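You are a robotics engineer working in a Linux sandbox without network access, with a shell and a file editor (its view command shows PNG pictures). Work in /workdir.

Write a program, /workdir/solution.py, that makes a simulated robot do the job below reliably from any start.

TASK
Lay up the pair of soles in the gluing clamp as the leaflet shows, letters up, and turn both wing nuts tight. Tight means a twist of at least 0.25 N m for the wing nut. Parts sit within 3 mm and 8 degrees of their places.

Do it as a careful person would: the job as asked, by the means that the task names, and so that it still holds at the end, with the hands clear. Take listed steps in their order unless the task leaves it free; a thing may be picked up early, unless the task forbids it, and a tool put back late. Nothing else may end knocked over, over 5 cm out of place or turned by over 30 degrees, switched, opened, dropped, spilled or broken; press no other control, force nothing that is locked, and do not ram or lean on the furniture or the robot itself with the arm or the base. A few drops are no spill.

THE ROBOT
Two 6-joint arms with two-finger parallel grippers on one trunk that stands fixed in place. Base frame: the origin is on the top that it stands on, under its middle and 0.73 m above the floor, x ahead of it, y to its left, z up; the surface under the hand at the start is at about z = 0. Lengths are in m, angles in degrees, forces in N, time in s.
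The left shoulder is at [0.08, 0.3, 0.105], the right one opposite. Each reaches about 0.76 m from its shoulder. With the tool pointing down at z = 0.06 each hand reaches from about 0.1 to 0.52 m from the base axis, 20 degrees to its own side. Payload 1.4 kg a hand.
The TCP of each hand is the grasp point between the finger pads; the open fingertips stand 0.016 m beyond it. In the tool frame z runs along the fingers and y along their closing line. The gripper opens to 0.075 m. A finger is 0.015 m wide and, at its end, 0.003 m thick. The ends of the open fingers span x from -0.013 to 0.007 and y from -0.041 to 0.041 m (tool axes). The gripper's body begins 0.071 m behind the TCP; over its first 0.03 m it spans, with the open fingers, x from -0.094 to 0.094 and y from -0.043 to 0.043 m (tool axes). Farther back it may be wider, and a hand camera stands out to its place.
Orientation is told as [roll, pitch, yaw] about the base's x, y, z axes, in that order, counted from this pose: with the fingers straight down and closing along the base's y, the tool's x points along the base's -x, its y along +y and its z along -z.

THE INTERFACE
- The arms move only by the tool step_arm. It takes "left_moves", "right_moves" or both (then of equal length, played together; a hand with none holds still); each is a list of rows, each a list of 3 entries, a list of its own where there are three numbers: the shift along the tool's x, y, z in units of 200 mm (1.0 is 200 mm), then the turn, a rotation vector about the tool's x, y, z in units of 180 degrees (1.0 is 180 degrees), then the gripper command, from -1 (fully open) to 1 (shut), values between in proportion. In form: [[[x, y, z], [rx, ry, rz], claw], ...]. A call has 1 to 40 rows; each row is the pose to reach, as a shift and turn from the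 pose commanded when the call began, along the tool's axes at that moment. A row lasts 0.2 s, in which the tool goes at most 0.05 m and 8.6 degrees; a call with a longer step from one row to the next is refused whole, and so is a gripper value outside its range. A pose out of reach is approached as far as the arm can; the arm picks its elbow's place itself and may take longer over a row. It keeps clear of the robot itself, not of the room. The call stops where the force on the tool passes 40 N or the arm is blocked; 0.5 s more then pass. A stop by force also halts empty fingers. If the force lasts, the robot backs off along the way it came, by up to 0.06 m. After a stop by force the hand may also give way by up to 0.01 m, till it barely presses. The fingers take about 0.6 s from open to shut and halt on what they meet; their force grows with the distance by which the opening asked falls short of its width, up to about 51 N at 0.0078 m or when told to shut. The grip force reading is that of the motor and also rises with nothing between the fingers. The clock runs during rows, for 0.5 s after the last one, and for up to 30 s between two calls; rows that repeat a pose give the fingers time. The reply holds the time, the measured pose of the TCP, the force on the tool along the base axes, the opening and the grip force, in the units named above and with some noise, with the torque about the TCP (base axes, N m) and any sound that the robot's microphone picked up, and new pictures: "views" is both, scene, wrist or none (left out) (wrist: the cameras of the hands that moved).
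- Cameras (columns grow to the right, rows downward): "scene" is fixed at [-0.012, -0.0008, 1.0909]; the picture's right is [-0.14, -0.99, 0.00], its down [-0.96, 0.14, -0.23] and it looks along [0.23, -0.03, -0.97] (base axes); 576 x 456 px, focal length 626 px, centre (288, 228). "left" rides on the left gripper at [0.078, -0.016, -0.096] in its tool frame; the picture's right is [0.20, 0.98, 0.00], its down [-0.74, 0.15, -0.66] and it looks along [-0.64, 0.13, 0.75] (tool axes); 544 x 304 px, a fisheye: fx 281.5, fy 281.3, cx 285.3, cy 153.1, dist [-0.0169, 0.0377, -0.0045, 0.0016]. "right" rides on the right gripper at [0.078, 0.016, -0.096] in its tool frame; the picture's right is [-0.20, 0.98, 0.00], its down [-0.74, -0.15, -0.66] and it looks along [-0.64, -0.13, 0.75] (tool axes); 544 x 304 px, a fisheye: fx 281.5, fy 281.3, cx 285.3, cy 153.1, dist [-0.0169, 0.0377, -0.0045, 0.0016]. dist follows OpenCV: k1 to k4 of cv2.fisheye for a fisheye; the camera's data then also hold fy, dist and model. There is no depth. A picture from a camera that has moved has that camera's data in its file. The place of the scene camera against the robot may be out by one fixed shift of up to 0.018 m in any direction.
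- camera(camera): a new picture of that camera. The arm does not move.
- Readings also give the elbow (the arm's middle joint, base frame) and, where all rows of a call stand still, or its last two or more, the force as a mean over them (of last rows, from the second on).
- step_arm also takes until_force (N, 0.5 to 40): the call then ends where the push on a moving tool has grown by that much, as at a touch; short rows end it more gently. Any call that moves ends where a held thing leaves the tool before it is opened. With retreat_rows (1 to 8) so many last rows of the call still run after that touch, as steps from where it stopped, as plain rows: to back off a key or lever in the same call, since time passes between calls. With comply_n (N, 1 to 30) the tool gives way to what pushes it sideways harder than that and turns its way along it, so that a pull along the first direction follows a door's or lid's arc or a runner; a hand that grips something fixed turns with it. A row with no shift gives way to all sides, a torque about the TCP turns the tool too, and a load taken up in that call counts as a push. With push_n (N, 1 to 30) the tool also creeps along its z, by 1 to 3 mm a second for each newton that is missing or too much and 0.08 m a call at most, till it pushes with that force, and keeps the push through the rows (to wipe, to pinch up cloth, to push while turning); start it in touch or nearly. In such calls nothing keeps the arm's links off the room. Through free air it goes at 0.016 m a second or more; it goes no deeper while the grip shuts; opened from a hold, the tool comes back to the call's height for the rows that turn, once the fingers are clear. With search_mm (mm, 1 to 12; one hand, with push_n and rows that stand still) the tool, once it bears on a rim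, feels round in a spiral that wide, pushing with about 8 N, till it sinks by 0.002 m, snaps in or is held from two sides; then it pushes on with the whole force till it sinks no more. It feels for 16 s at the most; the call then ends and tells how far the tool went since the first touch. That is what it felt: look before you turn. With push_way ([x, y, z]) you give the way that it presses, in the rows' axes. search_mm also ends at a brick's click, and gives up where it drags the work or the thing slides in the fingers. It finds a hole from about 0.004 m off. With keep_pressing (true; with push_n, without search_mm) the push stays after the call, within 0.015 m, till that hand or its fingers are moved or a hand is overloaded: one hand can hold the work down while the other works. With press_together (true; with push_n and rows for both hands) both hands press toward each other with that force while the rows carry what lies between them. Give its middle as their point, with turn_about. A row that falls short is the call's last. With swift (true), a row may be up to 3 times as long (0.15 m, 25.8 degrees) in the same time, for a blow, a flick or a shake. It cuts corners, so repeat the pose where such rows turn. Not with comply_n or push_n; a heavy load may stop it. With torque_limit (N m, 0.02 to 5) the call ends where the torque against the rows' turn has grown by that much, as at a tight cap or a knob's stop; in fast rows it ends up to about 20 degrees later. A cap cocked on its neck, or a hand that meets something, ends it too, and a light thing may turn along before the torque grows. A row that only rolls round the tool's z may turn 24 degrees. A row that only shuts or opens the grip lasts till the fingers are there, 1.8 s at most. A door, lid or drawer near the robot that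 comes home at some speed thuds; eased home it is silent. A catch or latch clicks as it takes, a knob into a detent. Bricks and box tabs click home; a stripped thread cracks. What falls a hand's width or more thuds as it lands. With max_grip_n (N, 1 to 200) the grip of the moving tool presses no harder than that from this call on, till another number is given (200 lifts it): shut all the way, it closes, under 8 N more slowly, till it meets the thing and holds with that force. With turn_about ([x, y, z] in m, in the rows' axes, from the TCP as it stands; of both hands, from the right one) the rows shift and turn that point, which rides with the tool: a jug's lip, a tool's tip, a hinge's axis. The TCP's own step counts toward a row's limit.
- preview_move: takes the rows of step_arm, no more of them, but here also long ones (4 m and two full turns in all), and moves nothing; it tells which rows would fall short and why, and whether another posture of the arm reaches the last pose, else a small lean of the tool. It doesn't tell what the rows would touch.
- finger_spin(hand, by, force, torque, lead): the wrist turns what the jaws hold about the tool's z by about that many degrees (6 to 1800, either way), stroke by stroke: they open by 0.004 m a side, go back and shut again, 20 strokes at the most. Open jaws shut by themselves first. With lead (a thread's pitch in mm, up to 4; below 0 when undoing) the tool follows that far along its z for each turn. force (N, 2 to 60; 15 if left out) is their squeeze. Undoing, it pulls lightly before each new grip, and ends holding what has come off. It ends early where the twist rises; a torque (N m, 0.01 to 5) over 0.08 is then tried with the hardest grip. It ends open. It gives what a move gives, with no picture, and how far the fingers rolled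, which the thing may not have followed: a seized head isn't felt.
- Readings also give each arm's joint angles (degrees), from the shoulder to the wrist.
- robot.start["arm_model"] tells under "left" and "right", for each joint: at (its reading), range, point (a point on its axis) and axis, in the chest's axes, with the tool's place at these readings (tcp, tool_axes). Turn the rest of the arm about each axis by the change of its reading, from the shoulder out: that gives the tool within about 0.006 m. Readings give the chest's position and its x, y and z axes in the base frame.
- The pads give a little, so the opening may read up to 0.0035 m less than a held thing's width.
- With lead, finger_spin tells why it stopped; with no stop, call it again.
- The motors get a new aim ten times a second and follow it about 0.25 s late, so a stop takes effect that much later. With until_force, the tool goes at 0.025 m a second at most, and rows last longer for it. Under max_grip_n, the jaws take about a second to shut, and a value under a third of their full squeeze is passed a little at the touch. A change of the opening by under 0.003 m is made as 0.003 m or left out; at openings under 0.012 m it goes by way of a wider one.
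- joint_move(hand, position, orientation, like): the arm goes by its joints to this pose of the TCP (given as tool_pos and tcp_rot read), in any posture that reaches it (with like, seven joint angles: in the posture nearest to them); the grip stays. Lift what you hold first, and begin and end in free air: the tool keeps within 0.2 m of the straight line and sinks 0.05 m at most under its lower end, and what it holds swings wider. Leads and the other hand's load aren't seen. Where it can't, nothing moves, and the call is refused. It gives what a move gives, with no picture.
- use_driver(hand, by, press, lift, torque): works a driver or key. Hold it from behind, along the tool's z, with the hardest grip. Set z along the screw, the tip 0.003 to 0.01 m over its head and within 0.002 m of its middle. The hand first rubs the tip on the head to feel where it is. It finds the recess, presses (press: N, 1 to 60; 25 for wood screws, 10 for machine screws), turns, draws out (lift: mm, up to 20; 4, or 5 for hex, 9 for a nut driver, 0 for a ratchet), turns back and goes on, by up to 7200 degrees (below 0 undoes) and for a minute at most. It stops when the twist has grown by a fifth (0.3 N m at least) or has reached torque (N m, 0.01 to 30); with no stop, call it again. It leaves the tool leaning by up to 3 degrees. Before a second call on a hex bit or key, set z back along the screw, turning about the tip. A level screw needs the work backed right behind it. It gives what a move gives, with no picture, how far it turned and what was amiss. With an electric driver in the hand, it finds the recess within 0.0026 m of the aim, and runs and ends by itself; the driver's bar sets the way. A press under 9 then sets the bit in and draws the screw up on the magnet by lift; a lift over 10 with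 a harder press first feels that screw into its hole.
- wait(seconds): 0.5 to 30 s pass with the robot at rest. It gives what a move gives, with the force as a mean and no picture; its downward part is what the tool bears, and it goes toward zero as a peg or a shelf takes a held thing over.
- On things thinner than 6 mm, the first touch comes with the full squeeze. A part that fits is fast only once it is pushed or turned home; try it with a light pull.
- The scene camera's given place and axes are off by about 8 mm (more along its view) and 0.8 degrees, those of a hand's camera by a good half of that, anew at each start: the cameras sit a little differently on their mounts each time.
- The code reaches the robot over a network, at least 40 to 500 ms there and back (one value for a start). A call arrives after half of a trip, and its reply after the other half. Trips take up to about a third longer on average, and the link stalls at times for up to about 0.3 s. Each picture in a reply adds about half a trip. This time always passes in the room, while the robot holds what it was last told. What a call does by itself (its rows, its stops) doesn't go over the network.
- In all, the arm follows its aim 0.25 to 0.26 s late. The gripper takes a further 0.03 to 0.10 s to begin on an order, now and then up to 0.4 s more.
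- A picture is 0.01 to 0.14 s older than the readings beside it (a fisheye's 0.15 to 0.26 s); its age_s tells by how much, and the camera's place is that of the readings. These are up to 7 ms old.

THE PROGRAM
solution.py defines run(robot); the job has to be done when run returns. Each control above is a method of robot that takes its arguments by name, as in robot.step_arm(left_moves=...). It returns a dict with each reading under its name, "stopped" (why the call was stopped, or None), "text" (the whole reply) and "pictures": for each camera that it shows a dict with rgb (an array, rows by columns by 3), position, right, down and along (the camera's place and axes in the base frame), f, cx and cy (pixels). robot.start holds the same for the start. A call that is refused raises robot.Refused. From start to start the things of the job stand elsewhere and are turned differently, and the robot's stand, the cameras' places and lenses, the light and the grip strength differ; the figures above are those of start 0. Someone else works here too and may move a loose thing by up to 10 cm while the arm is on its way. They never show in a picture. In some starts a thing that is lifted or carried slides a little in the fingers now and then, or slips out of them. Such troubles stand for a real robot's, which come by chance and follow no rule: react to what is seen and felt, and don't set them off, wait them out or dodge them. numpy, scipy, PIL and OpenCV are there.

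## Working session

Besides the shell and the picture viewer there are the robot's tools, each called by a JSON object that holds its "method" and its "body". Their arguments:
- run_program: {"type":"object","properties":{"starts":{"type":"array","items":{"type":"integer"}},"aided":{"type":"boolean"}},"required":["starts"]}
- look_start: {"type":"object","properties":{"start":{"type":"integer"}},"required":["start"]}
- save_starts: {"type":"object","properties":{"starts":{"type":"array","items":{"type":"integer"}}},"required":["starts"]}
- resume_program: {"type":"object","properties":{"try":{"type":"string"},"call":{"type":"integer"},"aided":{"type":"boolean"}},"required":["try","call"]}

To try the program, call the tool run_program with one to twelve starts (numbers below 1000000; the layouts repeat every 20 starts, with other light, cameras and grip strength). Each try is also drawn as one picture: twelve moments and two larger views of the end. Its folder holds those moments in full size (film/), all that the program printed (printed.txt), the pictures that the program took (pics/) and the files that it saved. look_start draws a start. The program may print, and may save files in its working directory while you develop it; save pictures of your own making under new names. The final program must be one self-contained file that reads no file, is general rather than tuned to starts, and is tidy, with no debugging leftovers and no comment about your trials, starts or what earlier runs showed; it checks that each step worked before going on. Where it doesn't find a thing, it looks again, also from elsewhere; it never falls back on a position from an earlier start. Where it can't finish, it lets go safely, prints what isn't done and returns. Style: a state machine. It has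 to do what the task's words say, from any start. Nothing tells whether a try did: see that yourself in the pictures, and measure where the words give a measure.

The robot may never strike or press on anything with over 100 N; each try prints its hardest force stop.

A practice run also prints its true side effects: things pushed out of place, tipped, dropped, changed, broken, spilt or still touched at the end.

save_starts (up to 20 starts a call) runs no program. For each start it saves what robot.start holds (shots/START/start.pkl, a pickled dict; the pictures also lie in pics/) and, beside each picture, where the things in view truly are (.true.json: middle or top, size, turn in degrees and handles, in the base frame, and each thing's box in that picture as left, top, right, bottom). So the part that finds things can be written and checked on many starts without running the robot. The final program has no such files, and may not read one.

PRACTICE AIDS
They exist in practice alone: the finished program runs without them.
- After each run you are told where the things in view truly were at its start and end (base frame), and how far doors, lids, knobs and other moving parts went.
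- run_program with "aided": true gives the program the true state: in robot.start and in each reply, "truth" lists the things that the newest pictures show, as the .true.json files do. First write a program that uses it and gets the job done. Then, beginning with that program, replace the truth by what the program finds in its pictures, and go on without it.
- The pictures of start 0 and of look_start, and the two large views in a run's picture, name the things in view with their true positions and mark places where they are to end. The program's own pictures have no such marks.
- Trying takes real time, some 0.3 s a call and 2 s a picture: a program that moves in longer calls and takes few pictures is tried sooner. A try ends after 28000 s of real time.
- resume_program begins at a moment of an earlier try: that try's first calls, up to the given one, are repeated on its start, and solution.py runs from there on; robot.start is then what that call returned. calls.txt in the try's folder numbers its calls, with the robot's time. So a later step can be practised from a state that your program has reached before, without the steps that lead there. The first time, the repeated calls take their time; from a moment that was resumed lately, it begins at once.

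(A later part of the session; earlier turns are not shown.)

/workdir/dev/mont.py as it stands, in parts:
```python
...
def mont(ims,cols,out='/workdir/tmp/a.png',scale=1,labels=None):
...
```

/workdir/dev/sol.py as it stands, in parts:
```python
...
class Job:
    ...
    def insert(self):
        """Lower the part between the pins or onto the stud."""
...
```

{"method": "run_program", "body": {"starts": [411,412,413,414,417,418,404,410,405,401,406,419]}}

```text
start 411: the program ran to its end; ended at 1327 s after 655 calls; force stops 0; side effects: none; picture: runs/035_start411/film.png
truly, at the start (base frame, m): steel clamp bed middle [0.293, -0.116, 0.049], turned -90.0 degrees; black left outsole middle [0.291, 0.058, 0.021], turned -3.0 degrees; white left midsole middle [0.291, -0.292, 0.022], turned 2.0 degrees; pink left footbed middle [0.291, 0.156, 0.021], turned -2.0 degrees; left wooden pressure pad middle [0.485, 0.249, 0.019], turned -49.0 degrees; black right outsole middle [0.291, -0.485, 0.021], turned 3.0 degrees; white right midsole middle [0.291, 0.257, 0.022], turned -2.0 degrees; pink right footbed middle [0.291, -0.387, 0.021], turned 2.0 degrees; right wooden pressure pad middle [0.464, -0.424, 0.019], turned -35.0 degrees; red clamp bar middle [0.48, -0.011, 0.015], turned -90.0 degrees; white nylon washer middle [0.395, 0.077, 0.014], turned 74.0 degrees; red clamp bar middle [0.48, -0.221, 0.015], turned -90.0 degrees; white nylon washer middle [0.396, -0.295, 0.014], turned -10.0 degrees; wing nut middle [0.431, 0.004, 0.022], turned -90.0 degrees; wing nut middle [0.415, -0.199, 0.019], turned 47.0 degrees; teal work board middle [0.343, -0.116, 0.009], turned -90.0 degrees
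truly, at the end (base frame, m): steel clamp bed middle [0.293, -0.116, 0.049], turned -90.0 degrees; black left outsole middle [0.292, -0.063, 0.022], turned 1.0 degrees; white left midsole middle [0.292, -0.064, 0.031], turned 1.0 degrees; pink left footbed middle [0.294, -0.065, 0.04], turned 1.0 degrees; left wooden pressure pad middle [0.293, -0.064, 0.052], turned 0.0 degrees; black right outsole middle [0.293, -0.167, 0.022], turned -1.0 degrees; white right midsole middle [0.293, -0.167, 0.031], turned -1.0 degrees; pink right footbed middle [0.293, -0.167, 0.04], turned -1.0 degrees; right wooden pressure pad middle [0.294, -0.167, 0.052], turned 0.0 degrees; red clamp bar middle [0.401, -0.066, 0.019], turned -90.0 degrees; white nylon washer middle [0.395, 0.077, 0.014], turned 74.0 degrees; red clamp bar middle [0.48, -0.221, 0.015], turned -90.0 degrees; white nylon washer middle [0.396, -0.295, 0.014], turned -10.0 degrees; wing nut middle [0.431, 0.004, 0.022], turned -90.0 degrees; wing nut middle [0.414, -0.201, 0.018], turned 47.0 degrees; teal work board middle [0.343, -0.116, 0.009], turned -90.0 degrees
The bar slipped out of the fingers
The bar slipped out of the fingers
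No way found to carry the bar
No way found to carry the bar
No way found to carry the bar
No way found to carry the bar
No way found to carry the bar
No way found to carry the bar
No way found to carry the bar
No way found to carry the bar
No way found to carry the bar
No way found to carry the bar
No way found to carry the bar
Not done: toe bar, heel bar, toe washer, heel washer, toe nut, heel nut

start 412: the program ran to its end; ended at 1372 s after 633 calls; force stops 0; side effects: none; picture: runs/035_start412/film.png
truly, at the start (base frame, m): steel clamp bed middle [0.293, -0.166, 0.049], turned -90.0 degrees; black left outsole middle [0.291, 0.008, 0.021], turned -3.0 degrees; white left midsole middle [0.291, -0.342, 0.022], turned 2.0 degrees; pink left footbed middle [0.291, 0.106, 0.021], turned -2.0 degrees; left wooden pressure pad middle [0.473, 0.161, 0.019], turned -152.0 degrees; black right outsole middle [0.291, -0.535, 0.021], turned 3.0 degrees; white right midsole middle [0.291, 0.207, 0.022], turned -2.0 degrees; pink right footbed middle [0.291, -0.437, 0.021], turned 2.0 degrees; right wooden pressure pad middle [0.458, -0.481, 0.019], turned 44.0 degrees; red clamp bar middle [0.48, -0.061, 0.015], turned -90.0 degrees; white nylon washer middle [0.394, -0.362, 0.014], turned 139.0 degrees; red clamp bar middle [0.48, -0.271, 0.015], turned -90.0 degrees; white nylon washer middle [0.431, -0.201, 0.014], turned -90.0 degrees; wing nut middle [0.422, 0.034, 0.019], turned 70.0 degrees; wing nut middle [0.431, -0.286, 0.022], turned -90.0 degrees; teal work board middle [0.343, -0.166, 0.009], turned -90.0 degrees
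truly, at the end (base frame, m): steel clamp bed middle [0.293, -0.167, 0.049], turned -90.0 degrees; black left outsole middle [0.293, -0.115, 0.022], turned 0.0 degrees; white left midsole middle [0.294, -0.116, 0.031], turned -1.0 degrees; pink left footbed middle [0.294, -0.115, 0.04], turned -1.0 degrees; left wooden pressure pad middle [0.294, -0.115, 0.052], turned 0.0 degrees; black right outsole middle [0.291, -0.218, 0.022], turned 0.0 degrees; white right midsole middle [0.291, -0.218, 0.031], turned 0.0 degrees; pink right footbed middle [0.291, -0.218, 0.039], turned 0.0 degrees; right wooden pressure pad middle [0.293, -0.218, 0.052], turned 0.0 degrees; red clamp bar middle [0.335, -0.167, 0.062], turned -90.0 degrees; white nylon washer middle [0.251, -0.166, 0.071], turned -71.0 degrees; red clamp bar middle [0.251, -0.166, 0.062], turned -91.0 degrees; white nylon washer middle [0.335, -0.168, 0.071], turned 67.0 degrees; wing nut middle [0.251, -0.167, 0.087], turned -42.0 degrees; wing nut middle [0.335, -0.167, 0.087], turned -85.0 degrees; teal work board middle [0.343, -0.166, 0.009], turned -90.0 degrees
The soles are laid up and both wing nuts are tight

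start 413: the program ran to its end; ended at 1308 s after 601 calls; force stops 0; side effects: none; picture: runs/035_start413/film.png
truly, at the start (base frame, m): steel clamp bed middle [0.293, -0.066, 0.049], turned -90.0 degrees; black left outsole middle [0.291, 0.108, 0.021], turned -3.0 degrees; white left midsole middle [0.291, -0.242, 0.022], turned 2.0 degrees; pink left footbed middle [0.291, 0.206, 0.021], turned -2.0 degrees; left wooden pressure pad middle [0.465, 0.301, 0.019], turned 52.0 degrees; black right outsole middle [0.291, -0.435, 0.021], turned 3.0 degrees; white right midsole middle [0.291, 0.307, 0.022], turned -2.0 degrees; pink right footbed middle [0.291, -0.337, 0.021], turned 2.0 degrees; right wooden pressure pad middle [0.477, -0.344, 0.019], turned 177.0 degrees; red clamp bar middle [0.48, 0.039, 0.015], turned -90.0 degrees; white nylon washer middle [0.406, -0.081, 0.014], turned -162.0 degrees; red clamp bar middle [0.48, -0.171, 0.015], turned -90.0 degrees; white nylon washer middle [0.419, -0.236, 0.014], turned 16.0 degrees; wing nut middle [0.431, 0.054, 0.022], turned -90.0 degrees; wing nut middle [0.431, -0.186, 0.022], turned -90.0 degrees; teal work board middle [0.343, -0.066, 0.009], turned -90.0 degrees
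truly, at the end (base frame, m): steel clamp bed middle [0.293, -0.067, 0.049], turned -90.0 degrees; black left outsole middle [0.293, -0.015, 0.022], turned 0.0 degrees; white left midsole middle [0.292, -0.014, 0.03], turned 1.0 degrees; pink left footbed middle [0.293, -0.015, 0.039], turned 1.0 degrees; left wooden pressure pad middle [0.294, -0.014, 0.052], turned -1.0 degrees; black right outsole middle [0.292, -0.118, 0.022], turned 0.0 degrees; white right midsole middle [0.292, -0.118, 0.03], turned 0.0 degrees; pink right footbed middle [0.292, -0.117, 0.039], turned 0.0 degrees; right wooden pressure pad middle [0.292, -0.117, 0.052], turned 0.0 degrees; red clamp bar middle [0.335, -0.067, 0.062], turned -91.0 degrees; white nylon washer middle [0.335, -0.066, 0.071], turned 141.0 degrees; red clamp bar middle [0.25, -0.065, 0.062], turned 89.0 degrees; white nylon washer middle [0.25, -0.065, 0.071], turned 52.0 degrees; wing nut middle [0.335, -0.067, 0.087], turned 134.0 degrees; wing nut middle [0.251, -0.066, 0.087], turned 173.0 degrees; teal work board middle [0.343, -0.066, 0.009], turned -90.0 degrees
The right midsole did not go down into its place
The soles are laid up and both wing nuts are tight

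start 414: the program ran to its end; ended at 1202 s after 589 calls; force stops 0; side effects: none; picture: runs/035_start414/film.png
truly, at the start (base frame, m): steel clamp bed middle [0.293, -0.016, 0.049], turned -90.0 degrees; black left outsole middle [0.291, 0.158, 0.021], turned -3.0 degrees; white left midsole middle [0.291, -0.192, 0.022], turned 2.0 degrees; pink left footbed middle [0.291, 0.256, 0.021], turned -2.0 degrees; left wooden pressure pad middle [0.452, 0.312, 0.019], turned 90.0 degrees; black right outsole middle [0.291, -0.385, 0.021], turned 3.0 degrees; white right midsole middle [0.291, 0.357, 0.022], turned -2.0 degrees; pink right footbed middle [0.291, -0.287, 0.021], turned 2.0 degrees; right wooden pressure pad middle [0.438, -0.318, 0.019], turned -86.0 degrees; red clamp bar middle [0.48, 0.089, 0.015], turned -90.0 degrees; white nylon washer middle [0.431, 0.019, 0.014], turned -90.0 degrees; red clamp bar middle [0.48, -0.121, 0.015], turned -90.0 degrees; white nylon washer middle [0.414, 0.089, 0.014], turned -111.0 degrees; wing nut middle [0.414, 0.192, 0.019], turned 95.0 degrees; wing nut middle [0.431, -0.136, 0.022], turned -90.0 degrees; teal work board middle [0.343, -0.016, 0.009], turned -90.0 degrees
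truly, at the end (base frame, m): steel clamp bed middle [0.293, -0.016, 0.049], turned -90.0 degrees; black left outsole middle [0.293, 0.035, 0.022], turned 1.0 degrees; white left midsole middle [0.293, 0.035, 0.031], turned -1.0 degrees; pink left footbed middle [0.294, 0.035, 0.039], turned 0.0 degrees; left wooden pressure pad middle [0.295, 0.036, 0.052], turned -1.0 degrees; black right outsole middle [0.291, -0.069, 0.022], turned -1.0 degrees; white right midsole middle [0.292, -0.067, 0.03], turned 0.0 degrees; pink right footbed middle [0.293, -0.068, 0.039], turned -1.0 degrees; right wooden pressure pad middle [0.293, -0.069, 0.052], turned -1.0 degrees; red clamp bar middle [0.251, -0.015, 0.062], turned 89.0 degrees; white nylon washer middle [0.335, -0.017, 0.071], turned -96.0 degrees; red clamp bar middle [0.335, -0.017, 0.062], turned -91.0 degrees; white nylon washer middle [0.25, -0.015, 0.071], turned 94.0 degrees; wing nut middle [0.251, -0.016, 0.087], turned -70.0 degrees; wing nut middle [0.335, -0.017, 0.087], turned 160.0 degrees
The soles are laid up and both wing nuts are tight

start 417: the program ran to its end; ended at 1439 s after 587 calls; force stops 0; side effects: none; picture: runs/035_start417/film.png
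truly, at the start (base frame, m): steel clamp bed middle [0.243, -0.066, 0.049], turned -90.0 degrees; black left outsole middle [0.241, 0.108, 0.021], turned -3.0 degrees; white left midsole middle [0.241, -0.242, 0.022], turned 2.0 degrees; pink left footbed middle [0.241, 0.206, 0.021], turned -2.0 degrees; left wooden pressure pad middle [0.42, 0.298, 0.019], turned 88.0 degrees; black right outsole middle [0.241, -0.435, 0.021], turned 3.0 degrees; white right midsole middle [0.241, 0.307, 0.022], turned -2.0 degrees; pink right footbed middle [0.241, -0.337, 0.021], turned 2.0 degrees; right wooden pressure pad middle [0.402, -0.394, 0.019], turned -90.0 degrees; red clamp bar middle [0.43, 0.039, 0.015], turned -90.0 degrees; white nylon washer middle [0.374, -0.044, 0.014], turned 11.0 degrees; red clamp bar middle [0.43, -0.171, 0.015], turned -90.0 degrees; white nylon washer middle [0.375, -0.103, 0.014], turned 51.0 degrees; wing nut middle [0.381, 0.054, 0.022], turned -90.0 degrees; wing nut middle [0.381, -0.186, 0.022], turned -90.0 degrees; clamp leaflet middle [0.56, -0.08, 0.133], turned -90.0 degrees
truly, at the end (base frame, m): steel clamp bed middle [0.243, -0.067, 0.049], turned -90.0 degrees; black left outsole middle [0.242, -0.015, 0.022], turned 1.0 degrees; white left midsole middle [0.242, -0.014, 0.031], turned 1.0 degrees; pink left footbed middle [0.243, -0.016, 0.04], turned 1.0 degrees; left wooden pressure pad middle [0.243, -0.014, 0.052], turned 0.0 degrees; black right outsole middle [0.241, -0.118, 0.022], turned 0.0 degrees; white right midsole middle [0.241, -0.118, 0.031], turned 0.0 degrees; pink right footbed middle [0.244, -0.117, 0.039], turned -1.0 degrees; right wooden pressure pad middle [0.244, -0.119, 0.052], turned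 0.0 degrees; red clamp bar middle [0.285, -0.066, 0.062], turned -90.0 degrees; white nylon washer middle [0.285, -0.067, 0.071], turned -4.0 degrees; red clamp bar middle [0.201, -0.067, 0.062], turned -89.0 degrees; white nylon washer middle [0.2, -0.066, 0.071], turned 145.0 degrees; wing nut middle [0.285, -0.067, 0.087], turned -39.0 degrees; wing nut middle [0.201, -0.066, 0.087], turned -3.0 degrees; teal work board middle [0.293, -0.066, 0.009], turned -90.0 degrees
The soles are laid up and both wing nuts are tight

start 418: the program ran to its end; ended at 1478 s after 770 calls; force stops 0; side effects: none; picture: runs/035_start418/film.png
truly, at the start (base frame, m): steel clamp bed middle [0.293, -0.116, 0.049], turned -90.0 degrees; black left outsole middle [0.291, 0.058, 0.021], turned -3.0 degrees; white left midsole middle [0.291, -0.292, 0.022], turned 2.0 degrees; pink left footbed middle [0.291, 0.156, 0.021], turned -2.0 degrees; left wooden pressure pad middle [0.452, 0.212, 0.019], turned 90.0 degrees; black right outsole middle [0.291, -0.485, 0.021], turned 3.0 degrees; white right midsole middle [0.291, 0.257, 0.022], turned -2.0 degrees; pink right footbed middle [0.291, -0.387, 0.021], turned 2.0 degrees; right wooden pressure pad middle [0.452, -0.49, 0.019], turned -69.0 degrees; red clamp bar middle [0.48, -0.011, 0.015], turned -90.0 degrees; white nylon washer middle [0.406, -0.305, 0.014], turned -43.0 degrees; red clamp bar middle [0.48, -0.221, 0.015], turned -90.0 degrees; white nylon washer middle [0.431, -0.151, 0.014], turned -90.0 degrees; wing nut middle [0.406, -0.057, 0.018], turned 161.0 degrees; wing nut middle [0.424, -0.241, 0.019], turned -104.0 degrees; teal work board middle [0.343, -0.116, 0.009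], turned -90.0 degrees
truly, at the end (base frame, m): steel clamp bed middle [0.293, -0.116, 0.049], turned -90.0 degrees; black left outsole middle [0.294, -0.064, 0.022], turned -2.0 degrees; white left midsole middle [0.292, -0.064, 0.03], turned 0.0 degrees; pink left footbed middle [0.294, -0.065, 0.039], turned 0.0 degrees; left wooden pressure pad middle [0.293, -0.065, 0.052], turned -1.0 degrees; black right outsole middle [0.291, -0.168, 0.022], turned -1.0 degrees; white right midsole middle [0.292, -0.168, 0.03], turned -1.0 degrees; pink right footbed middle [0.293, -0.167, 0.039], turned -1.0 degrees; right wooden pressure pad middle [0.292, -0.169, 0.052], turned -1.0 degrees; red clamp bar middle [0.251, -0.116, 0.062], turned -91.0 degrees; white nylon washer middle [0.251, -0.117, 0.071], turned -69.0 degrees; red clamp bar middle [0.334, -0.117, 0.062], turned 89.0 degrees; white nylon washer middle [0.334, -0.116, 0.071], turned 124.0 degrees; wing nut middle [0.335, -0.117, 0.087], turned 110.0 degrees; wing nut middle [0.251, -0.116, 0.087], turned -173.0 degrees; teal work board middle [0.343, -0.116, 0.009], turned -90.0 degrees
The left outsole slipped out of the fingers
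The left outsole did not go down into its place
The bar did not go down into its place
The bar did not go down into its place
The soles are laid up and both wing nuts are tight

start 404: the program ran to its end; ended at 1292 s after 629 calls; force stops 0; side effects: none; picture: runs/035_start404/film.png
truly, at the start (base frame, m): steel clamp bed middle [0.293, -0.116, 0.049], turned -90.0 degrees; black left outsole middle [0.291, 0.058, 0.021], turned -3.0 degrees; white left midsole middle [0.291, -0.292, 0.022], turned 2.0 degrees; pink left footbed middle [0.291, 0.156, 0.021], turned -2.0 degrees; left wooden pressure pad middle [0.452, 0.212, 0.019], turned 90.0 degrees; black right outsole middle [0.291, -0.485, 0.021], turned 3.0 degrees; white right midsole middle [0.291, 0.257, 0.022], turned -2.0 degrees; pink right footbed middle [0.291, -0.387, 0.021], turned 2.0 degrees; right wooden pressure pad middle [0.48, -0.447, 0.019], turned 136.0 degrees; red clamp bar middle [0.48, -0.011, 0.015], turned -90.0 degrees; white nylon washer middle [0.416, -0.294, 0.014], turned -126.0 degrees; red clamp bar middle [0.48, -0.221, 0.015], turned -90.0 degrees; white nylon washer middle [0.419, -0.1, 0.014], turned 26.0 degrees; wing nut middle [0.431, 0.004, 0.022], turned -90.0 degrees; wing nut middle [0.431, -0.236, 0.022], turned -90.0 degrees; teal work board middle [0.343, -0.116, 0.009], turned -90.0 degrees
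truly, at the end (base frame, m): steel clamp bed middle [0.293, -0.117, 0.049], turned -90.0 degrees; black left outsole middle [0.292, -0.065, 0.022], turned 0.0 degrees; white left midsole middle [0.292, -0.065, 0.031], turned 0.0 degrees; pink left footbed middle [0.293, -0.066, 0.04], turned 0.0 degrees; left wooden pressure pad middle [0.294, -0.065, 0.052], turned -1.0 degrees; black right outsole middle [0.291, -0.168, 0.022], turned 0.0 degrees; white right midsole middle [0.293, -0.168, 0.031], turned -1.0 degrees; pink right footbed middle [0.293, -0.168, 0.039], turned 0.0 degrees; right wooden pressure pad middle [0.293, -0.169, 0.052], turned 0.0 degrees; red clamp bar middle [0.251, -0.117, 0.062], turned -90.0 degrees; white nylon washer middle [0.252, -0.116, 0.071], turned -125.0 degrees; red clamp bar middle [0.335, -0.116, 0.062], turned -90.0 degrees; white nylon washer middle [0.334, -0.117, 0.071], turned 89.0 degrees; wing nut middle [0.251, -0.116, 0.087], turned -13.0 degrees; wing nut middle [0.335, -0.117, 0.087], turned -69.0 degrees; teal work board middle [0.343, -0.116, 0.009], turned -90.0 degrees
The soles are laid up and both wing nuts are tight

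start 410: the program ran to its end; ended at 1222 s after 629 calls; force stops 0; side effects: none; picture: runs/035_start410/film.png
truly, at the start (base frame, m): steel clamp bed middle [0.293, -0.116, 0.049], turned -90.0 degrees; black left outsole middle [0.291, 0.058, 0.021], turned -3.0 degrees; white left midsole middle [0.291, -0.292, 0.022], turned 2.0 degrees; pink left footbed middle [0.291, 0.156, 0.021], turned -2.0 degrees; left wooden pressure pad middle [0.475, 0.246, 0.019], turned 33.0 degrees; black right outsole middle [0.291, -0.485, 0.021], turned 3.0 degrees; white right midsole middle [0.291, 0.257, 0.022], turned -2.0 degrees; pink right footbed middle [0.291, -0.387, 0.021], turned 2.0 degrees; right wooden pressure pad middle [0.452, -0.444, 0.019], turned -90.0 degrees; red clamp bar middle [0.48, -0.011, 0.015], turned -90.0 degrees; white nylon washer middle [0.431, -0.081, 0.014], turned -90.0 degrees; red clamp bar middle [0.48, -0.221, 0.015], turned -90.0 degrees; white nylon washer middle [0.431, -0.151, 0.014], turned -90.0 degrees; wing nut middle [0.399, 0.067, 0.019], turned -107.0 degrees; wing nut middle [0.413, -0.261, 0.019], turned -166.0 degrees; teal work board middle [0.343, -0.116, 0.009], turned -90.0 degrees
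truly, at the end (base frame, m): steel clamp bed middle [0.293, -0.117, 0.049], turned -90.0 degrees; black left outsole middle [0.292, -0.065, 0.022], turned 0.0 degrees; white left midsole middle [0.292, -0.065, 0.03], turned 0.0 degrees; pink left footbed middle [0.293, -0.066, 0.039], turned -1.0 degrees; left wooden pressure pad middle [0.293, -0.065, 0.052], turned 0.0 degrees; black right outsole middle [0.292, -0.169, 0.022], turned -1.0 degrees; white right midsole middle [0.293, -0.167, 0.03], turned -1.0 degrees; pink right footbed middle [0.293, -0.168, 0.039], turned -1.0 degrees; right wooden pressure pad middle [0.293, -0.169, 0.052], turned 0.0 degrees; red clamp bar middle [0.251, -0.116, 0.062], turned -90.0 degrees; white nylon washer middle [0.334, -0.117, 0.071], turned -99.0 degrees; red clamp bar middle [0.335, -0.117, 0.062], turned 90.0 degrees; white nylon washer middle [0.25, -0.116, 0.071], turned 66.0 degrees; wing nut middle [0.251, -0.116, 0.087], turned 10.0 degrees; wing nut middle [0.335, -0.117, 0.087], turned 104.0 degrees; teal work board middle [0.343, -0.116, 0.009], turned -90.0 degrees
The soles are laid up and both wing nuts are tight

start 405: the program ran to its end; ended at 1438 s after 670 calls; force stops 0; side effects: none; picture: runs/035_start405/film.png
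truly, at the start (base frame, m): steel clamp bed middle [0.293, -0.116, 0.049], turned -90.0 degrees; black left outsole middle [0.291, 0.058, 0.021], turned -3.0 degrees; white left midsole middle [0.291, -0.292, 0.022], turned 2.0 degrees; pink left footbed middle [0.291, 0.156, 0.021], turned -2.0 degrees; left wooden pressure pad middle [0.475, 0.233, 0.019], turned 27.0 degrees; black right outsole middle [0.291, -0.485, 0.021], turned 3.0 degrees; white right midsole middle [0.291, 0.257, 0.022], turned -2.0 degrees; pink right footbed middle [0.291, -0.387, 0.021], turned 2.0 degrees; right wooden pressure pad middle [0.487, -0.453, 0.019], turned -167.0 degrees; red clamp bar middle [0.48, -0.011, 0.015], turned -90.0 degrees; white nylon washer middle [0.415, -0.327, 0.014], turned -47.0 degrees; red clamp bar middle [0.48, -0.221, 0.015], turned -90.0 degrees; white nylon washer middle [0.419, 0.099, 0.014], turned -97.0 degrees; wing nut middle [0.431, 0.004, 0.022], turned -90.0 degrees; wing nut middle [0.412, -0.276, 0.019], turned 147.0 degrees; teal work board middle [0.343, -0.116, 0.009], turned -90.0 degrees
truly, at the end (base frame, m): steel clamp bed middle [0.293, -0.117, 0.049], turned -90.0 degrees; black left outsole middle [0.293, -0.065, 0.022], turned 0.0 degrees; white left midsole middle [0.292, -0.065, 0.03], turned 0.0 degrees; pink left footbed middle [0.294, -0.065, 0.039], turned 0.0 degrees; left wooden pressure pad middle [0.293, -0.065, 0.052], turned -1.0 degrees; black right outsole middle [0.292, -0.169, 0.022], turned -1.0 degrees; white right midsole middle [0.292, -0.168, 0.03], turned -1.0 degrees; pink right footbed middle [0.292, -0.168, 0.039], turned -1.0 degrees; right wooden pressure pad middle [0.293, -0.169,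 0.052], turned 0.0 degrees; red clamp bar middle [0.251, -0.116, 0.062], turned -90.0 degrees; white nylon washer middle [0.334, -0.116, 0.071], turned 134.0 degrees; red clamp bar middle [0.335, -0.117, 0.062], turned 90.0 degrees; white nylon washer middle [0.25, -0.116, 0.071], turned -156.0 degrees; wing nut middle [0.335, -0.117, 0.087], turned 122.0 degrees; wing nut middle [0.251, -0.116, 0.087], turned 164.0 degrees; teal work board middle [0.343, -0.116, 0.009], turned -90.0 degrees
The soles are laid up and both wing nuts are tight

start 401: the program ran to its end; ended at 1303 s after 617 calls; force stops 0; side effects: none; picture: runs/035_start401/film.png
truly, at the start (base frame, m): steel clamp bed middle [0.293, -0.116, 0.049], turned -90.0 degrees; black left outsole middle [0.291, 0.058, 0.021], turned -3.0 degrees; white left midsole middle [0.291, -0.292, 0.022], turned 2.0 degrees; pink left footbed middle [0.291, 0.156, 0.021], turned -2.0 degrees; left wooden pressure pad middle [0.454, 0.274, 0.019], turned -63.0 degrees; black right outsole middle [0.291, -0.485, 0.021], turned 3.0 degrees; white right midsole middle [0.291, 0.257, 0.022], turned -2.0 degrees; pink right footbed middle [0.291, -0.387, 0.021], turned 2.0 degrees; right wooden pressure pad middle [0.475, -0.436, 0.019], turned 7.0 degrees; red clamp bar middle [0.48, -0.011, 0.015], turned -90.0 degrees; white nylon washer middle [0.431, -0.081, 0.014], turned -90.0 degrees; red clamp bar middle [0.48, -0.221, 0.015], turned -90.0 degrees; white nylon washer middle [0.392, 0.082, 0.014], turned 155.0 degrees; wing nut middle [0.431, 0.004, 0.022], turned -90.0 degrees; wing nut middle [0.404, -0.12, 0.018], turned 179.0 degrees; teal work board middle [0.343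, -0.116, 0.009], turned -90.0 degrees
truly, at the end (base frame, m): steel clamp bed middle [0.293, -0.116, 0.049], turned -90.0 degrees; black left outsole middle [0.292, -0.064, 0.022], turned 0.0 degrees; white left midsole middle [0.293, -0.064, 0.031], turned 0.0 degrees; pink left footbed middle [0.293, -0.065, 0.039], turned 0.0 degrees; left wooden pressure pad middle [0.293, -0.065, 0.052], turned 0.0 degrees; black right outsole middle [0.291, -0.168, 0.022], turned 0.0 degrees; white right midsole middle [0.292, -0.167, 0.031], turned 0.0 degrees; pink right footbed middle [0.292, -0.167, 0.039], turned 0.0 degrees; right wooden pressure pad middle [0.293, -0.167, 0.052], turned 0.0 degrees; red clamp bar middle [0.335, -0.116, 0.062], turned -90.0 degrees; white nylon washer middle [0.335, -0.116, 0.071], turned 129.0 degrees; red clamp bar middle [0.251, -0.116, 0.062], turned -90.0 degrees; white nylon washer middle [0.251, -0.116, 0.071], turned 118.0 degrees; wing nut middle [0.251, -0.116, 0.087], turned -35.0 degrees; wing nut middle [0.335, -0.117, 0.087], turned 99.0 degrees; teal work board middle [0.343, -0.116, 0.009], turned -90.0 degrees
The soles are laid up and both wing nuts are tight

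start 406: the program ran to its end; ended at 1400 s after 655 calls; force stops 0; side effects: none; picture: runs/035_start406/film.png
truly, at the start (base frame, m): steel clamp bed middle [0.243, -0.066, 0.049], turned -90.0 degrees; black left outsole middle [0.241, 0.108, 0.021], turned -3.0 degrees; white left midsole middle [0.241, -0.242, 0.022], turned 2.0 degrees; pink left footbed middle [0.241, 0.206, 0.021], turned -2.0 degrees; left wooden pressure pad middle [0.415, 0.291, 0.019], turned -110.0 degrees; black right outsole middle [0.241, -0.435, 0.021], turned 3.0 degrees; white right midsole middle [0.241, 0.307, 0.022], turned -2.0 degrees; pink right footbed middle [0.241, -0.337, 0.021], turned 2.0 degrees; right wooden pressure pad middle [0.389, -0.426, 0.019], turned -90.0 degrees; red clamp bar middle [0.43, 0.039, 0.015], turned -90.0 degrees; white nylon washer middle [0.374, 0.124, 0.014], turned -145.0 degrees; red clamp bar middle [0.43, -0.171, 0.015], turned -90.0 degrees; white nylon washer middle [0.366, -0.282, 0.014], turned 88.0 degrees; wing nut middle [0.381, 0.054, 0.022], turned -90.0 degrees; wing nut middle [0.374, -0.231, 0.019], turned 88.0 degrees; clamp leaflet middle [0.56, -0.08, 0.133], turned -90.0 degrees
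truly, at the end (base frame, m): steel clamp bed middle [0.243, -0.067, 0.049], turned -90.0 degrees; black left outsole middle [0.243, -0.015, 0.022], turned 1.0 degrees; white left midsole middle [0.243, -0.014, 0.031], turned 0.0 degrees; pink left footbed middle [0.244, -0.016, 0.039], turned 1.0 degrees; left wooden pressure pad middle [0.245, -0.014, 0.052], turned -1.0 degrees; black right outsole middle [0.242, -0.117, 0.022], turned 0.0 degrees; white right midsole middle [0.242, -0.117, 0.03], turned 0.0 degrees; pink right footbed middle [0.243, -0.117, 0.039], turned -1.0 degrees; right wooden pressure pad middle [0.243, -0.119, 0.052], turned -1.0 degrees; red clamp bar middle [0.201, -0.066, 0.062], turned -91.0 degrees; white nylon washer middle [0.285, -0.066, 0.071], turned 180.0 degrees; red clamp bar middle [0.285, -0.068, 0.062], turned -91.0 degrees; white nylon washer middle [0.2, -0.066, 0.071], turned 164.0 degrees; wing nut middle [0.285, -0.067, 0.087], turned 111.0 degrees; wing nut middle [0.201, -0.066, 0.087], turned 156.0 degrees; teal work board middle [0.293, -0.066, 0.009], turned -90.0 degrees
The soles are laid up and both wing nuts are tight

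start 419: the program ran to its end; ended at 1353 s after 599 calls; force stops 0; side effects: none; picture: runs/035_start419/film.png
truly, at the start (base frame, m): steel clamp bed middle [0.209, -0.102, 0.049], turned -96.0 degrees; black left outsole middle [0.291, 0.058, 0.021], turned -3.0 degrees; white left midsole middle [0.291, -0.292, 0.022], turned 2.0 degrees; pink left footbed middle [0.291, 0.156, 0.021], turned -2.0 degrees; left wooden pressure pad middle [0.469, 0.259, 0.019], turned 153.0 degrees; black right outsole middle [0.291, -0.485, 0.021], turned 3.0 degrees; white right midsole middle [0.291, 0.257, 0.022], turned -2.0 degrees; pink right footbed middle [0.291, -0.387, 0.021], turned 2.0 degrees; right wooden pressure pad middle [0.452, -0.444, 0.019], turned -90.0 degrees; red clamp bar middle [0.48, -0.011, 0.015], turned -90.0 degrees; white nylon washer middle [0.403, -0.097, 0.014], turned 31.0 degrees; red clamp bar middle [0.48, -0.221, 0.015], turned -90.0 degrees; white nylon washer middle [0.431, -0.151, 0.014], turned -90.0 degrees; wing nut middle [0.424, 0.064, 0.019], turned -50.0 degrees; wing nut middle [0.417, -0.202, 0.019], turned 76.0 degrees; teal work board middle [0.343, -0.116, 0.009], turned -90.0 degrees
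truly, at the end (base frame, m): steel clamp bed middle [0.21, -0.103, 0.049], turned -96.0 degrees; black left outsole middle [0.215, -0.051, 0.022], turned -5.0 degrees; white left midsole middle [0.215, -0.051, 0.031], turned -6.0 degrees; pink left footbed middle [0.216, -0.052, 0.04], turned -6.0 degrees; left wooden pressure pad middle [0.215, -0.051, 0.052], turned -6.0 degrees; black right outsole middle [0.203, -0.155, 0.022], turned -7.0 degrees; white right midsole middle [0.203, -0.152, 0.031], turned -5.0 degrees; pink right footbed middle [0.203, -0.153, 0.039], turned -6.0 degrees; right wooden pressure pad middle [0.204, -0.153, 0.052], turned -6.0 degrees; red clamp bar middle [0.251, -0.107, 0.062], turned -96.0 degrees; white nylon washer middle [0.251, -0.108, 0.071], turned -129.0 degrees; red clamp bar middle [0.168, -0.097, 0.062], turned -96.0 degrees; white nylon washer middle [0.169, -0.097, 0.071], turned -93.0 degrees; wing nut middle [0.168, -0.098, 0.087], turned -9.0 degrees; wing nut middle [0.251, -0.107, 0.087], turned -4.0 degrees; teal work board middle [0.343, -0.116, 0.009], turned -90.0 degrees
The soles are laid up and both wing nuts are tight
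```

```bash
cd /workdir; ls runs/035_start411 runs/035_start411/film; ls runs/035_start411/pics | sed -n 60,140p | tr '\n' ' '; grep -n "left the tool\|camera" runs/035_start411/calls.txt | cut -c1-160 | sed -n 55,120p
```

```text
runs/035_start411:
calls.txt
film
film.png
pics
printed.txt
solution.py

runs/035_start411/film:
00_0s.png
01_42s.png
02_110s.png
03_161s.png
04_226s.png
05_315s.png
06_391s.png
07_541s.png
08_787s.png
09_984s.png
10_1173s.png
11_1327s.png
087_right.png 090_right.json 090_right.png 102_right.json 102_right.png 106_right.json 106_right.png 108_right.json 108_right.png 110_right.json 110_right.png 116_right.json 116_right.png 118_right.json 118_right.png 120_right.json 120_right.png 132_right.json 132_right.png 135_right.json 135_right.png 139_left.json 139_left.png 141_left.json 141_left.png 147_left.json 147_left.png 149_left.json 149_left.png 151_left.json 151_left.png 161_right.json 161_right.png 163_right.json 163_right.png 168_right.json 168_right.png 171_right.json 171_right.png 173_right.json 173_right.png 183_right.json 183_right.png 187_right.json 187_right.png 190_left.json 190_left.png 193_left.json 193_left.png 198_left.json 198_left.png 200_left.json 200_left.png 202_left.json 202_left.png 212_left.json 212_left.png 215_left.json 215_left.png 219_right.json 219_right.png 221_right.json 221_right.png 226_right.json 226_right.png 228_right.json 228_right.png 231_right.json 231_right.png 240_right.json 240_right.png 243_right.json 243_right.png 247_left.json 247_left.png 249_left.json 249_left.png 254_left.json 254_left.png 257_left.json 257_left.png 183:183 303.6 s camera
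186:186 307.4 s camera
189:189 317.9 s camera
191:191 319.8 s camera
196:196 325.7 s camera
198:198 330.7 s camera
200:200 332.1 s camera
209:209 341.3 s camera
212:212 345.2 s camera
215:215 355.7 s camera
217:217 357.5 s camera
222:222 363.4 s camera
224:224 369.9 s camera
226:226 371.2 s camera
234:234 379.4 s camera
237:237 383.2 s camera
240:240 394.7 s camera
242:242 396.4 s camera
247:247 402.7 s camera
249:249 408.7 s camera
251:251 410.0 s camera
259:259 418.1 s camera
262:262 421.9 s camera
264:264 427.3 s camera
266:266 429.1 s camera
271:271 434.7 s camera
277:277 446.2 s camera
279:279 449.7 s camera
281:281 453.8 s camera
283:283 455.7 s camera
286:286 460.8 s camera
288:288 464.3 s camera
290:290 467.9 s camera
292:292 471.5 s camera
294:294 480.0 s camera
296:296 481.9 s camera
301:301 487.7 s camera
307:307 502.8 s camera
309:309 506.0 s camera
311:311 508.9 s camera
313:313 512.7 s camera
315:315 516.5 s camera
317:317 520.7 s camera
319:319 523.0 s camera
321:321 526.6 s camera
324:324 535.2 s camera
326:326 538.8 s camera
328:328 541.5 s camera
330:330 545.2 s camera
332:332 549.3 s camera
334:334 553.0 s camera
336:336 556.0 s camera
338:338 560.2 s camera
340:340 583.1 s camera
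347:347 598.3 s camera
349:349 601.7 s camera
351:351 605.2 s camera
353:353 608.8 s camera
356:356 621.4 s camera
358:358 624.6 s camera
360:360 627.7 s camera
362:362 630.9 s camera
364:364 634.4 s camera
366:366 639.0 s camera
368:368 641.5 s camera
370:370 645.1 s camera
```

View /workdir/runs/035_start411/film.png

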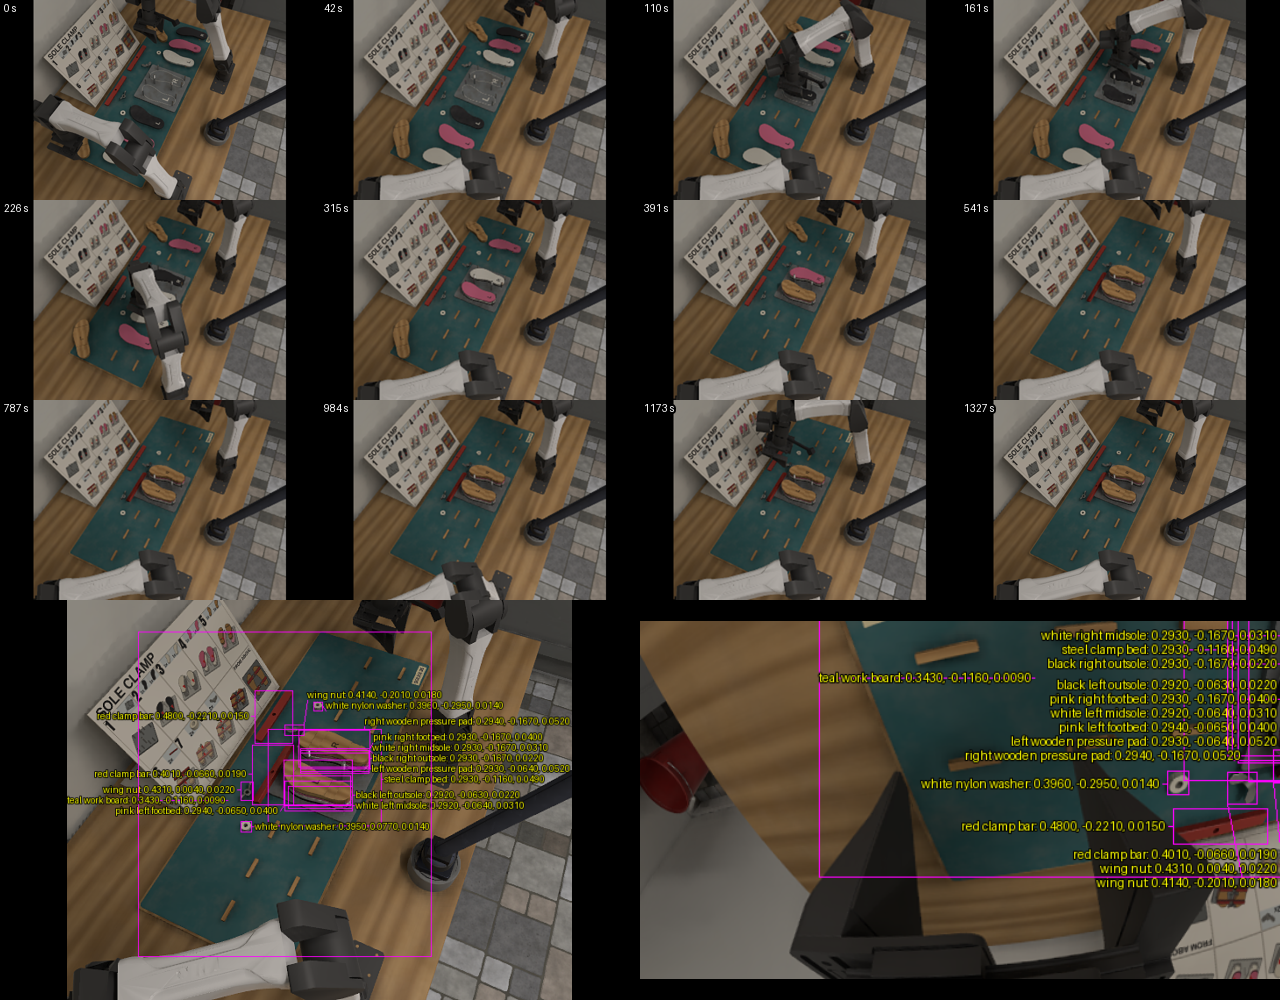

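```bash
cd /workdir; sed -n 258,350p runs/035_start411/calls.txt | cut -c1-200 | grep -v camera$ | awk '{printf "%s; ", $0} END{print ""}'; ls runs/035_start411/pics/*.png | xargs -n1 basename | awk -F_ '$1>=270 && $1<=375' | tr '\n' ' '; cat dev/mont.py
```

```text
258 418.0 s step_arm; 260 419.5 s step_arm; 261 421.9 s step_arm; 263 427.1 s step_arm; 265 429.1 s step_arm; 267 430.5 s step_arm; 268 431.8 s step_arm; 269 433.0 s step_arm; 270 434.6 s step_arm; 272 438.6 s step_arm; 273 439.9 s step_arm; 274 441.6 s step_arm; 275 442.7 s step_arm; 276 446.1 s step_arm; 278 449.6 s step_arm; 280 453.7 s step_arm; 282 455.6 s step_arm; 284 457.9 s step_arm; 285 460.7 s step_arm; 287 464.2 s step_arm; 289 467.8 s step_arm; 291 471.4 s step_arm; 293 479.9 s step_arm; 295 481.8 s step_arm; 297 483.5 s step_arm; 298 484.7 s step_arm; 299 486.0 s step_arm; 300 487.6 s step_arm; 302 489.5 s step_arm; 303 490.7 s step_arm; 304 492.6 s step_arm; 305 499.2 s step_arm; 306 502.7 s step_arm; 308 505.9 s step_arm; 310 508.8 s step_arm; 312 512.6 s step_arm; 314 516.4 s step_arm; 316 520.6 s step_arm; 318 522.9 s step_arm; 320 526.5 s step_arm; 322 532.0 s step_arm; 323 535.1 s step_arm; 325 538.6 s step_arm; 327 541.4 s step_arm; 329 545.1 s step_arm; 331 549.2 s step_arm; 333 552.9 s step_arm; 335 555.9 s step_arm; 337 560.1 s step_arm; 339 583.0 s step_arm; 341 585.8 s step_arm; 342 587.8 s step_arm; 343 591.2 s step_arm; 344 592.8 s step_arm; 345 594.9 s step_arm; 346 598.2 s step_arm; 348 601.6 s step_arm; 350 605.0 s step_arm; 
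270_left.png 274_right.png 276_right.png 281_right.png 283_right.png 285_right.png 294_right.png 297_right.png 299_right.png 301_right.png 307_right.png 313_right.png 315_right.png 317_right.png 319_right.png 323_right.png 325_right.png 327_right.png 329_right.png 331_right.png 333_right.png 339_right.png 345_left.png 347_left.png 349_left.png 352_left.png 354_left.png 356_left.png 358_left.png 360_left.png 363_right.png 365_right.png 368_right.png 370_right.png 372_right.png 374_right.png import sys,pickle,cv2,numpy as np
def mont(ims,cols,out='/workdir/tmp/a.png',scale=1,labels=None):
    ims=[np.ascontiguousarray(i) for i in ims]
    if scale!=1: ims=[cv2.resize(i,None,fx=scale,fy=scale,interpolation=cv2.INTER_CUBIC if scale>1 else cv2.INTER_AREA) for i in ims]
    if labels is not None:
        ims=[i.copy() for i in ims]
        for i,l in zip(ims,labels): cv2.putText(i,str(l),(4,16),cv2.FONT_HERSHEY_SIMPLEX,0.5,(255,255,0),1)
    h=max(i.shape[0] for i in ims);w=max(i.shape[1] for i in ims)
    ims=[np.pad(i,((0,h-i.shape[0]),(0,w-i.shape[1]),(0,0))) for i in ims]
    while len(ims)%cols: ims.append(np.zeros_like(ims[0]))
    cv2.imwrite(out,np.vstack([np.hstack(ims[i:i+cols]) for i in range(0,len(ims),cols)])[...,::-1])
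if __name__=='__main__':
    L=pickle.load(open(sys.argv[1]+'/log.pkl','rb'));idx=[int(a) for a in sys.argv[4:]]
    mont([L[i]['pictures'][L[i]['side']]['rgb'] for i in idx],int(sys.argv[2]),scale=float(sys.argv[3]),labels=idx)
```

```bash
cd /workdir; python3 - <<'EOF'
import sys; sys.path.insert(0,'dev')
from mont import *
ids=[283,285,294,297,299,301,307,313,315,317,319,339]
ims=[np.clip(cv2.imread('runs/035_start411/pics/%03d_right.png'%i)[...,::-1]*1.5,0,255).astype(np.uint8) for i in ids]
mont(ims,3,labels=ids)
EOF
```

```text
(no output)
```

View /workdir/tmp/a.png

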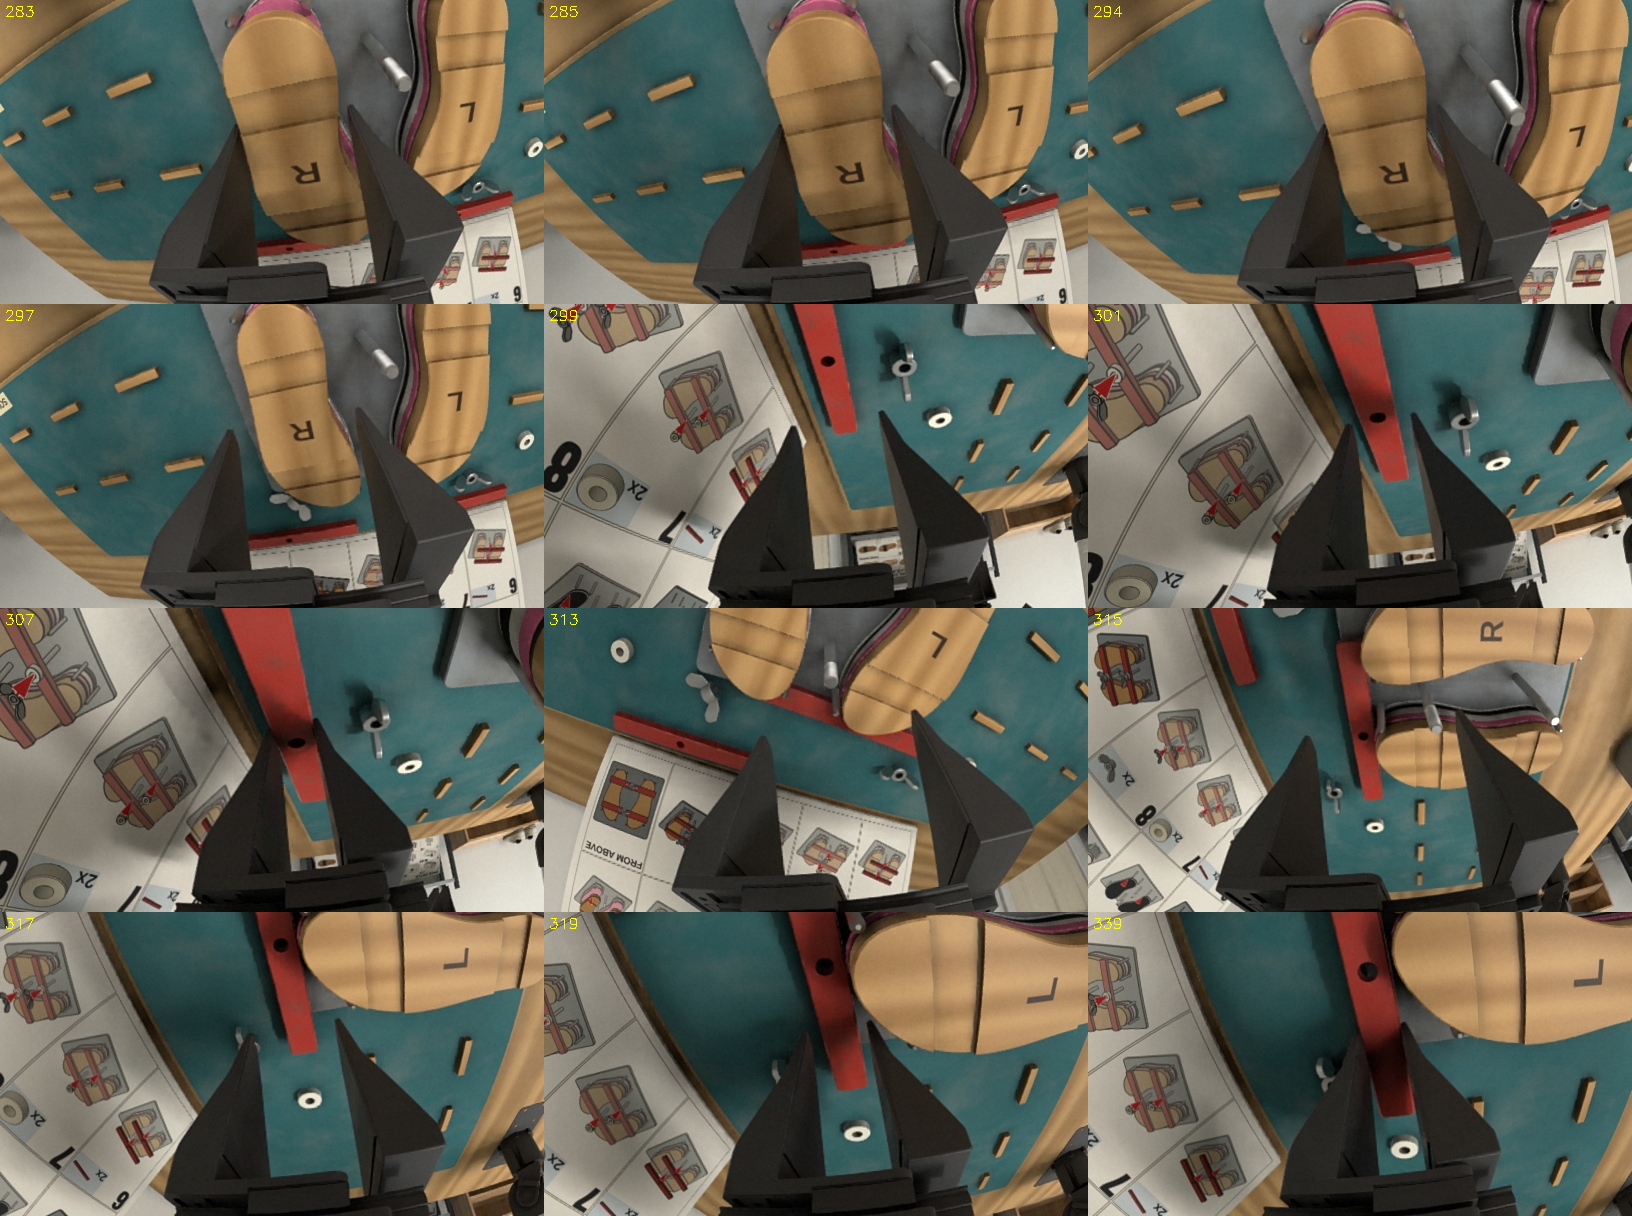

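```bash
cd /workdir; python3 - <<'EOF'
import sys; sys.path.insert(0,'dev')
from mont import *
import glob
fs=[f for f in sorted(glob.glob('runs/035_start411/pics/*.png')) if 'scene' not in f]
ids=[323,325,331,333,339,365,368,370,372]
fs=[[f for f in fs if '/%03d_'%i in f][0] for i in ids]
ims=[np.clip(cv2.imread(f)[...,::-1]*1.5,0,255).astype(np.uint8) for f in fs]
mont(ims,3,labels=ids,scale=.85)
EOF
cat dev/tdrag.py; sed -n 1,40p dev/tfall.py; sed -n 350,660p runs/035_start411/calls.txt | awk '{printf "%s", substr($4,1,1)} END{print ""}'
```

```text
from tfall import *
for name,cs in (('030_start202',(393,395,397,399)),('030_start205',(177,179,181,183)),('030_start210',(255,257)),('030_start209',(532,534,536,538)),('030_start203',(692,694,696,698))):
    r,views,part=refind(name,cs,1,False);j=r.job;j.choose();j.part=part
    if part.local is None: continue
    t=time.time();P=Planner(itertools.product(j.hands,side_grasps(part)+face_grasps(part)),j.filter,j.board,part)
    legs=P.plan(part.pose,j.seat.goals(j.bed),j.seat.entry(j.bed));l=P.drag(part.pose)
    print(name,'bed',fmt(j.bed.pose),legs and len(legs),l and (l.hand.name,fmt(part.pose@l.grasp.pose@DOWN),fmt(l.target)),time.time()-t)
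from rp import *
import time,sys
from PIL import Image
def refind(name,cs,seeds=3,show=True,index=None):
    r=Run(name);j=r.job;views=[]
    for c in cs:
        v=r.view(c,k=0);v.fix(j.board);views.append(v)
    part=[p for p in j.parts if p.local is None][0] if index is None else j.parts[index]
    sup=Finder.support
    def support(s,b,par,pose,lean):
        q=sup(s,b,par,pose,lean);print('     cand',fmt(pose),'q%.2f'%q,fmt(b.pose));return q
    if show: Finder.support=support
    for seed in range(seeds):
        part.local=None;j.filter.random=np.random.default_rng(seed);t=time.time()
        ok=j.find(views,[part],8);print(part.name,ok and fmt(part.pose),'%.0fs'%(time.time()-t))
    Finder.support=sup
    if ok:
        ims=[]
        for v in views:
            e=body_edges(v,[part],j.filter.solids([part]))
            if len(e.points): e.match(3);o,w=e.nearest(np.zeros(len(e.points)),1);e.fits=(w>0)&(abs(o)<1)
            ims.append(draw(v,[e] if len(e.points) else [],1.5))
        Image.fromarray(np.hstack([np.vstack(ims[0::2]),np.vstack(ims[1::2])])).save('/workdir/tmp/a.png')
    return r,views,part
if __name__=='__main__': refind(sys.argv[1],list(map(int,sys.argv[2].split(','))))
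scscsscscscscscscscscsscscscscscscscscscsssssscscscscscsscscscscscscscscsscscscscscscscscscsssssscscscscsscscscscscscscscsscscscscscscscscscsssssscscscscscsscscscscscscscscsscscscscscscscscscsssssscscscscscsscscscscsscscscscscscscscsscscscscscscscscscsssssscscscscscscscscsscscscscscscscscscsssssscscscscss
```

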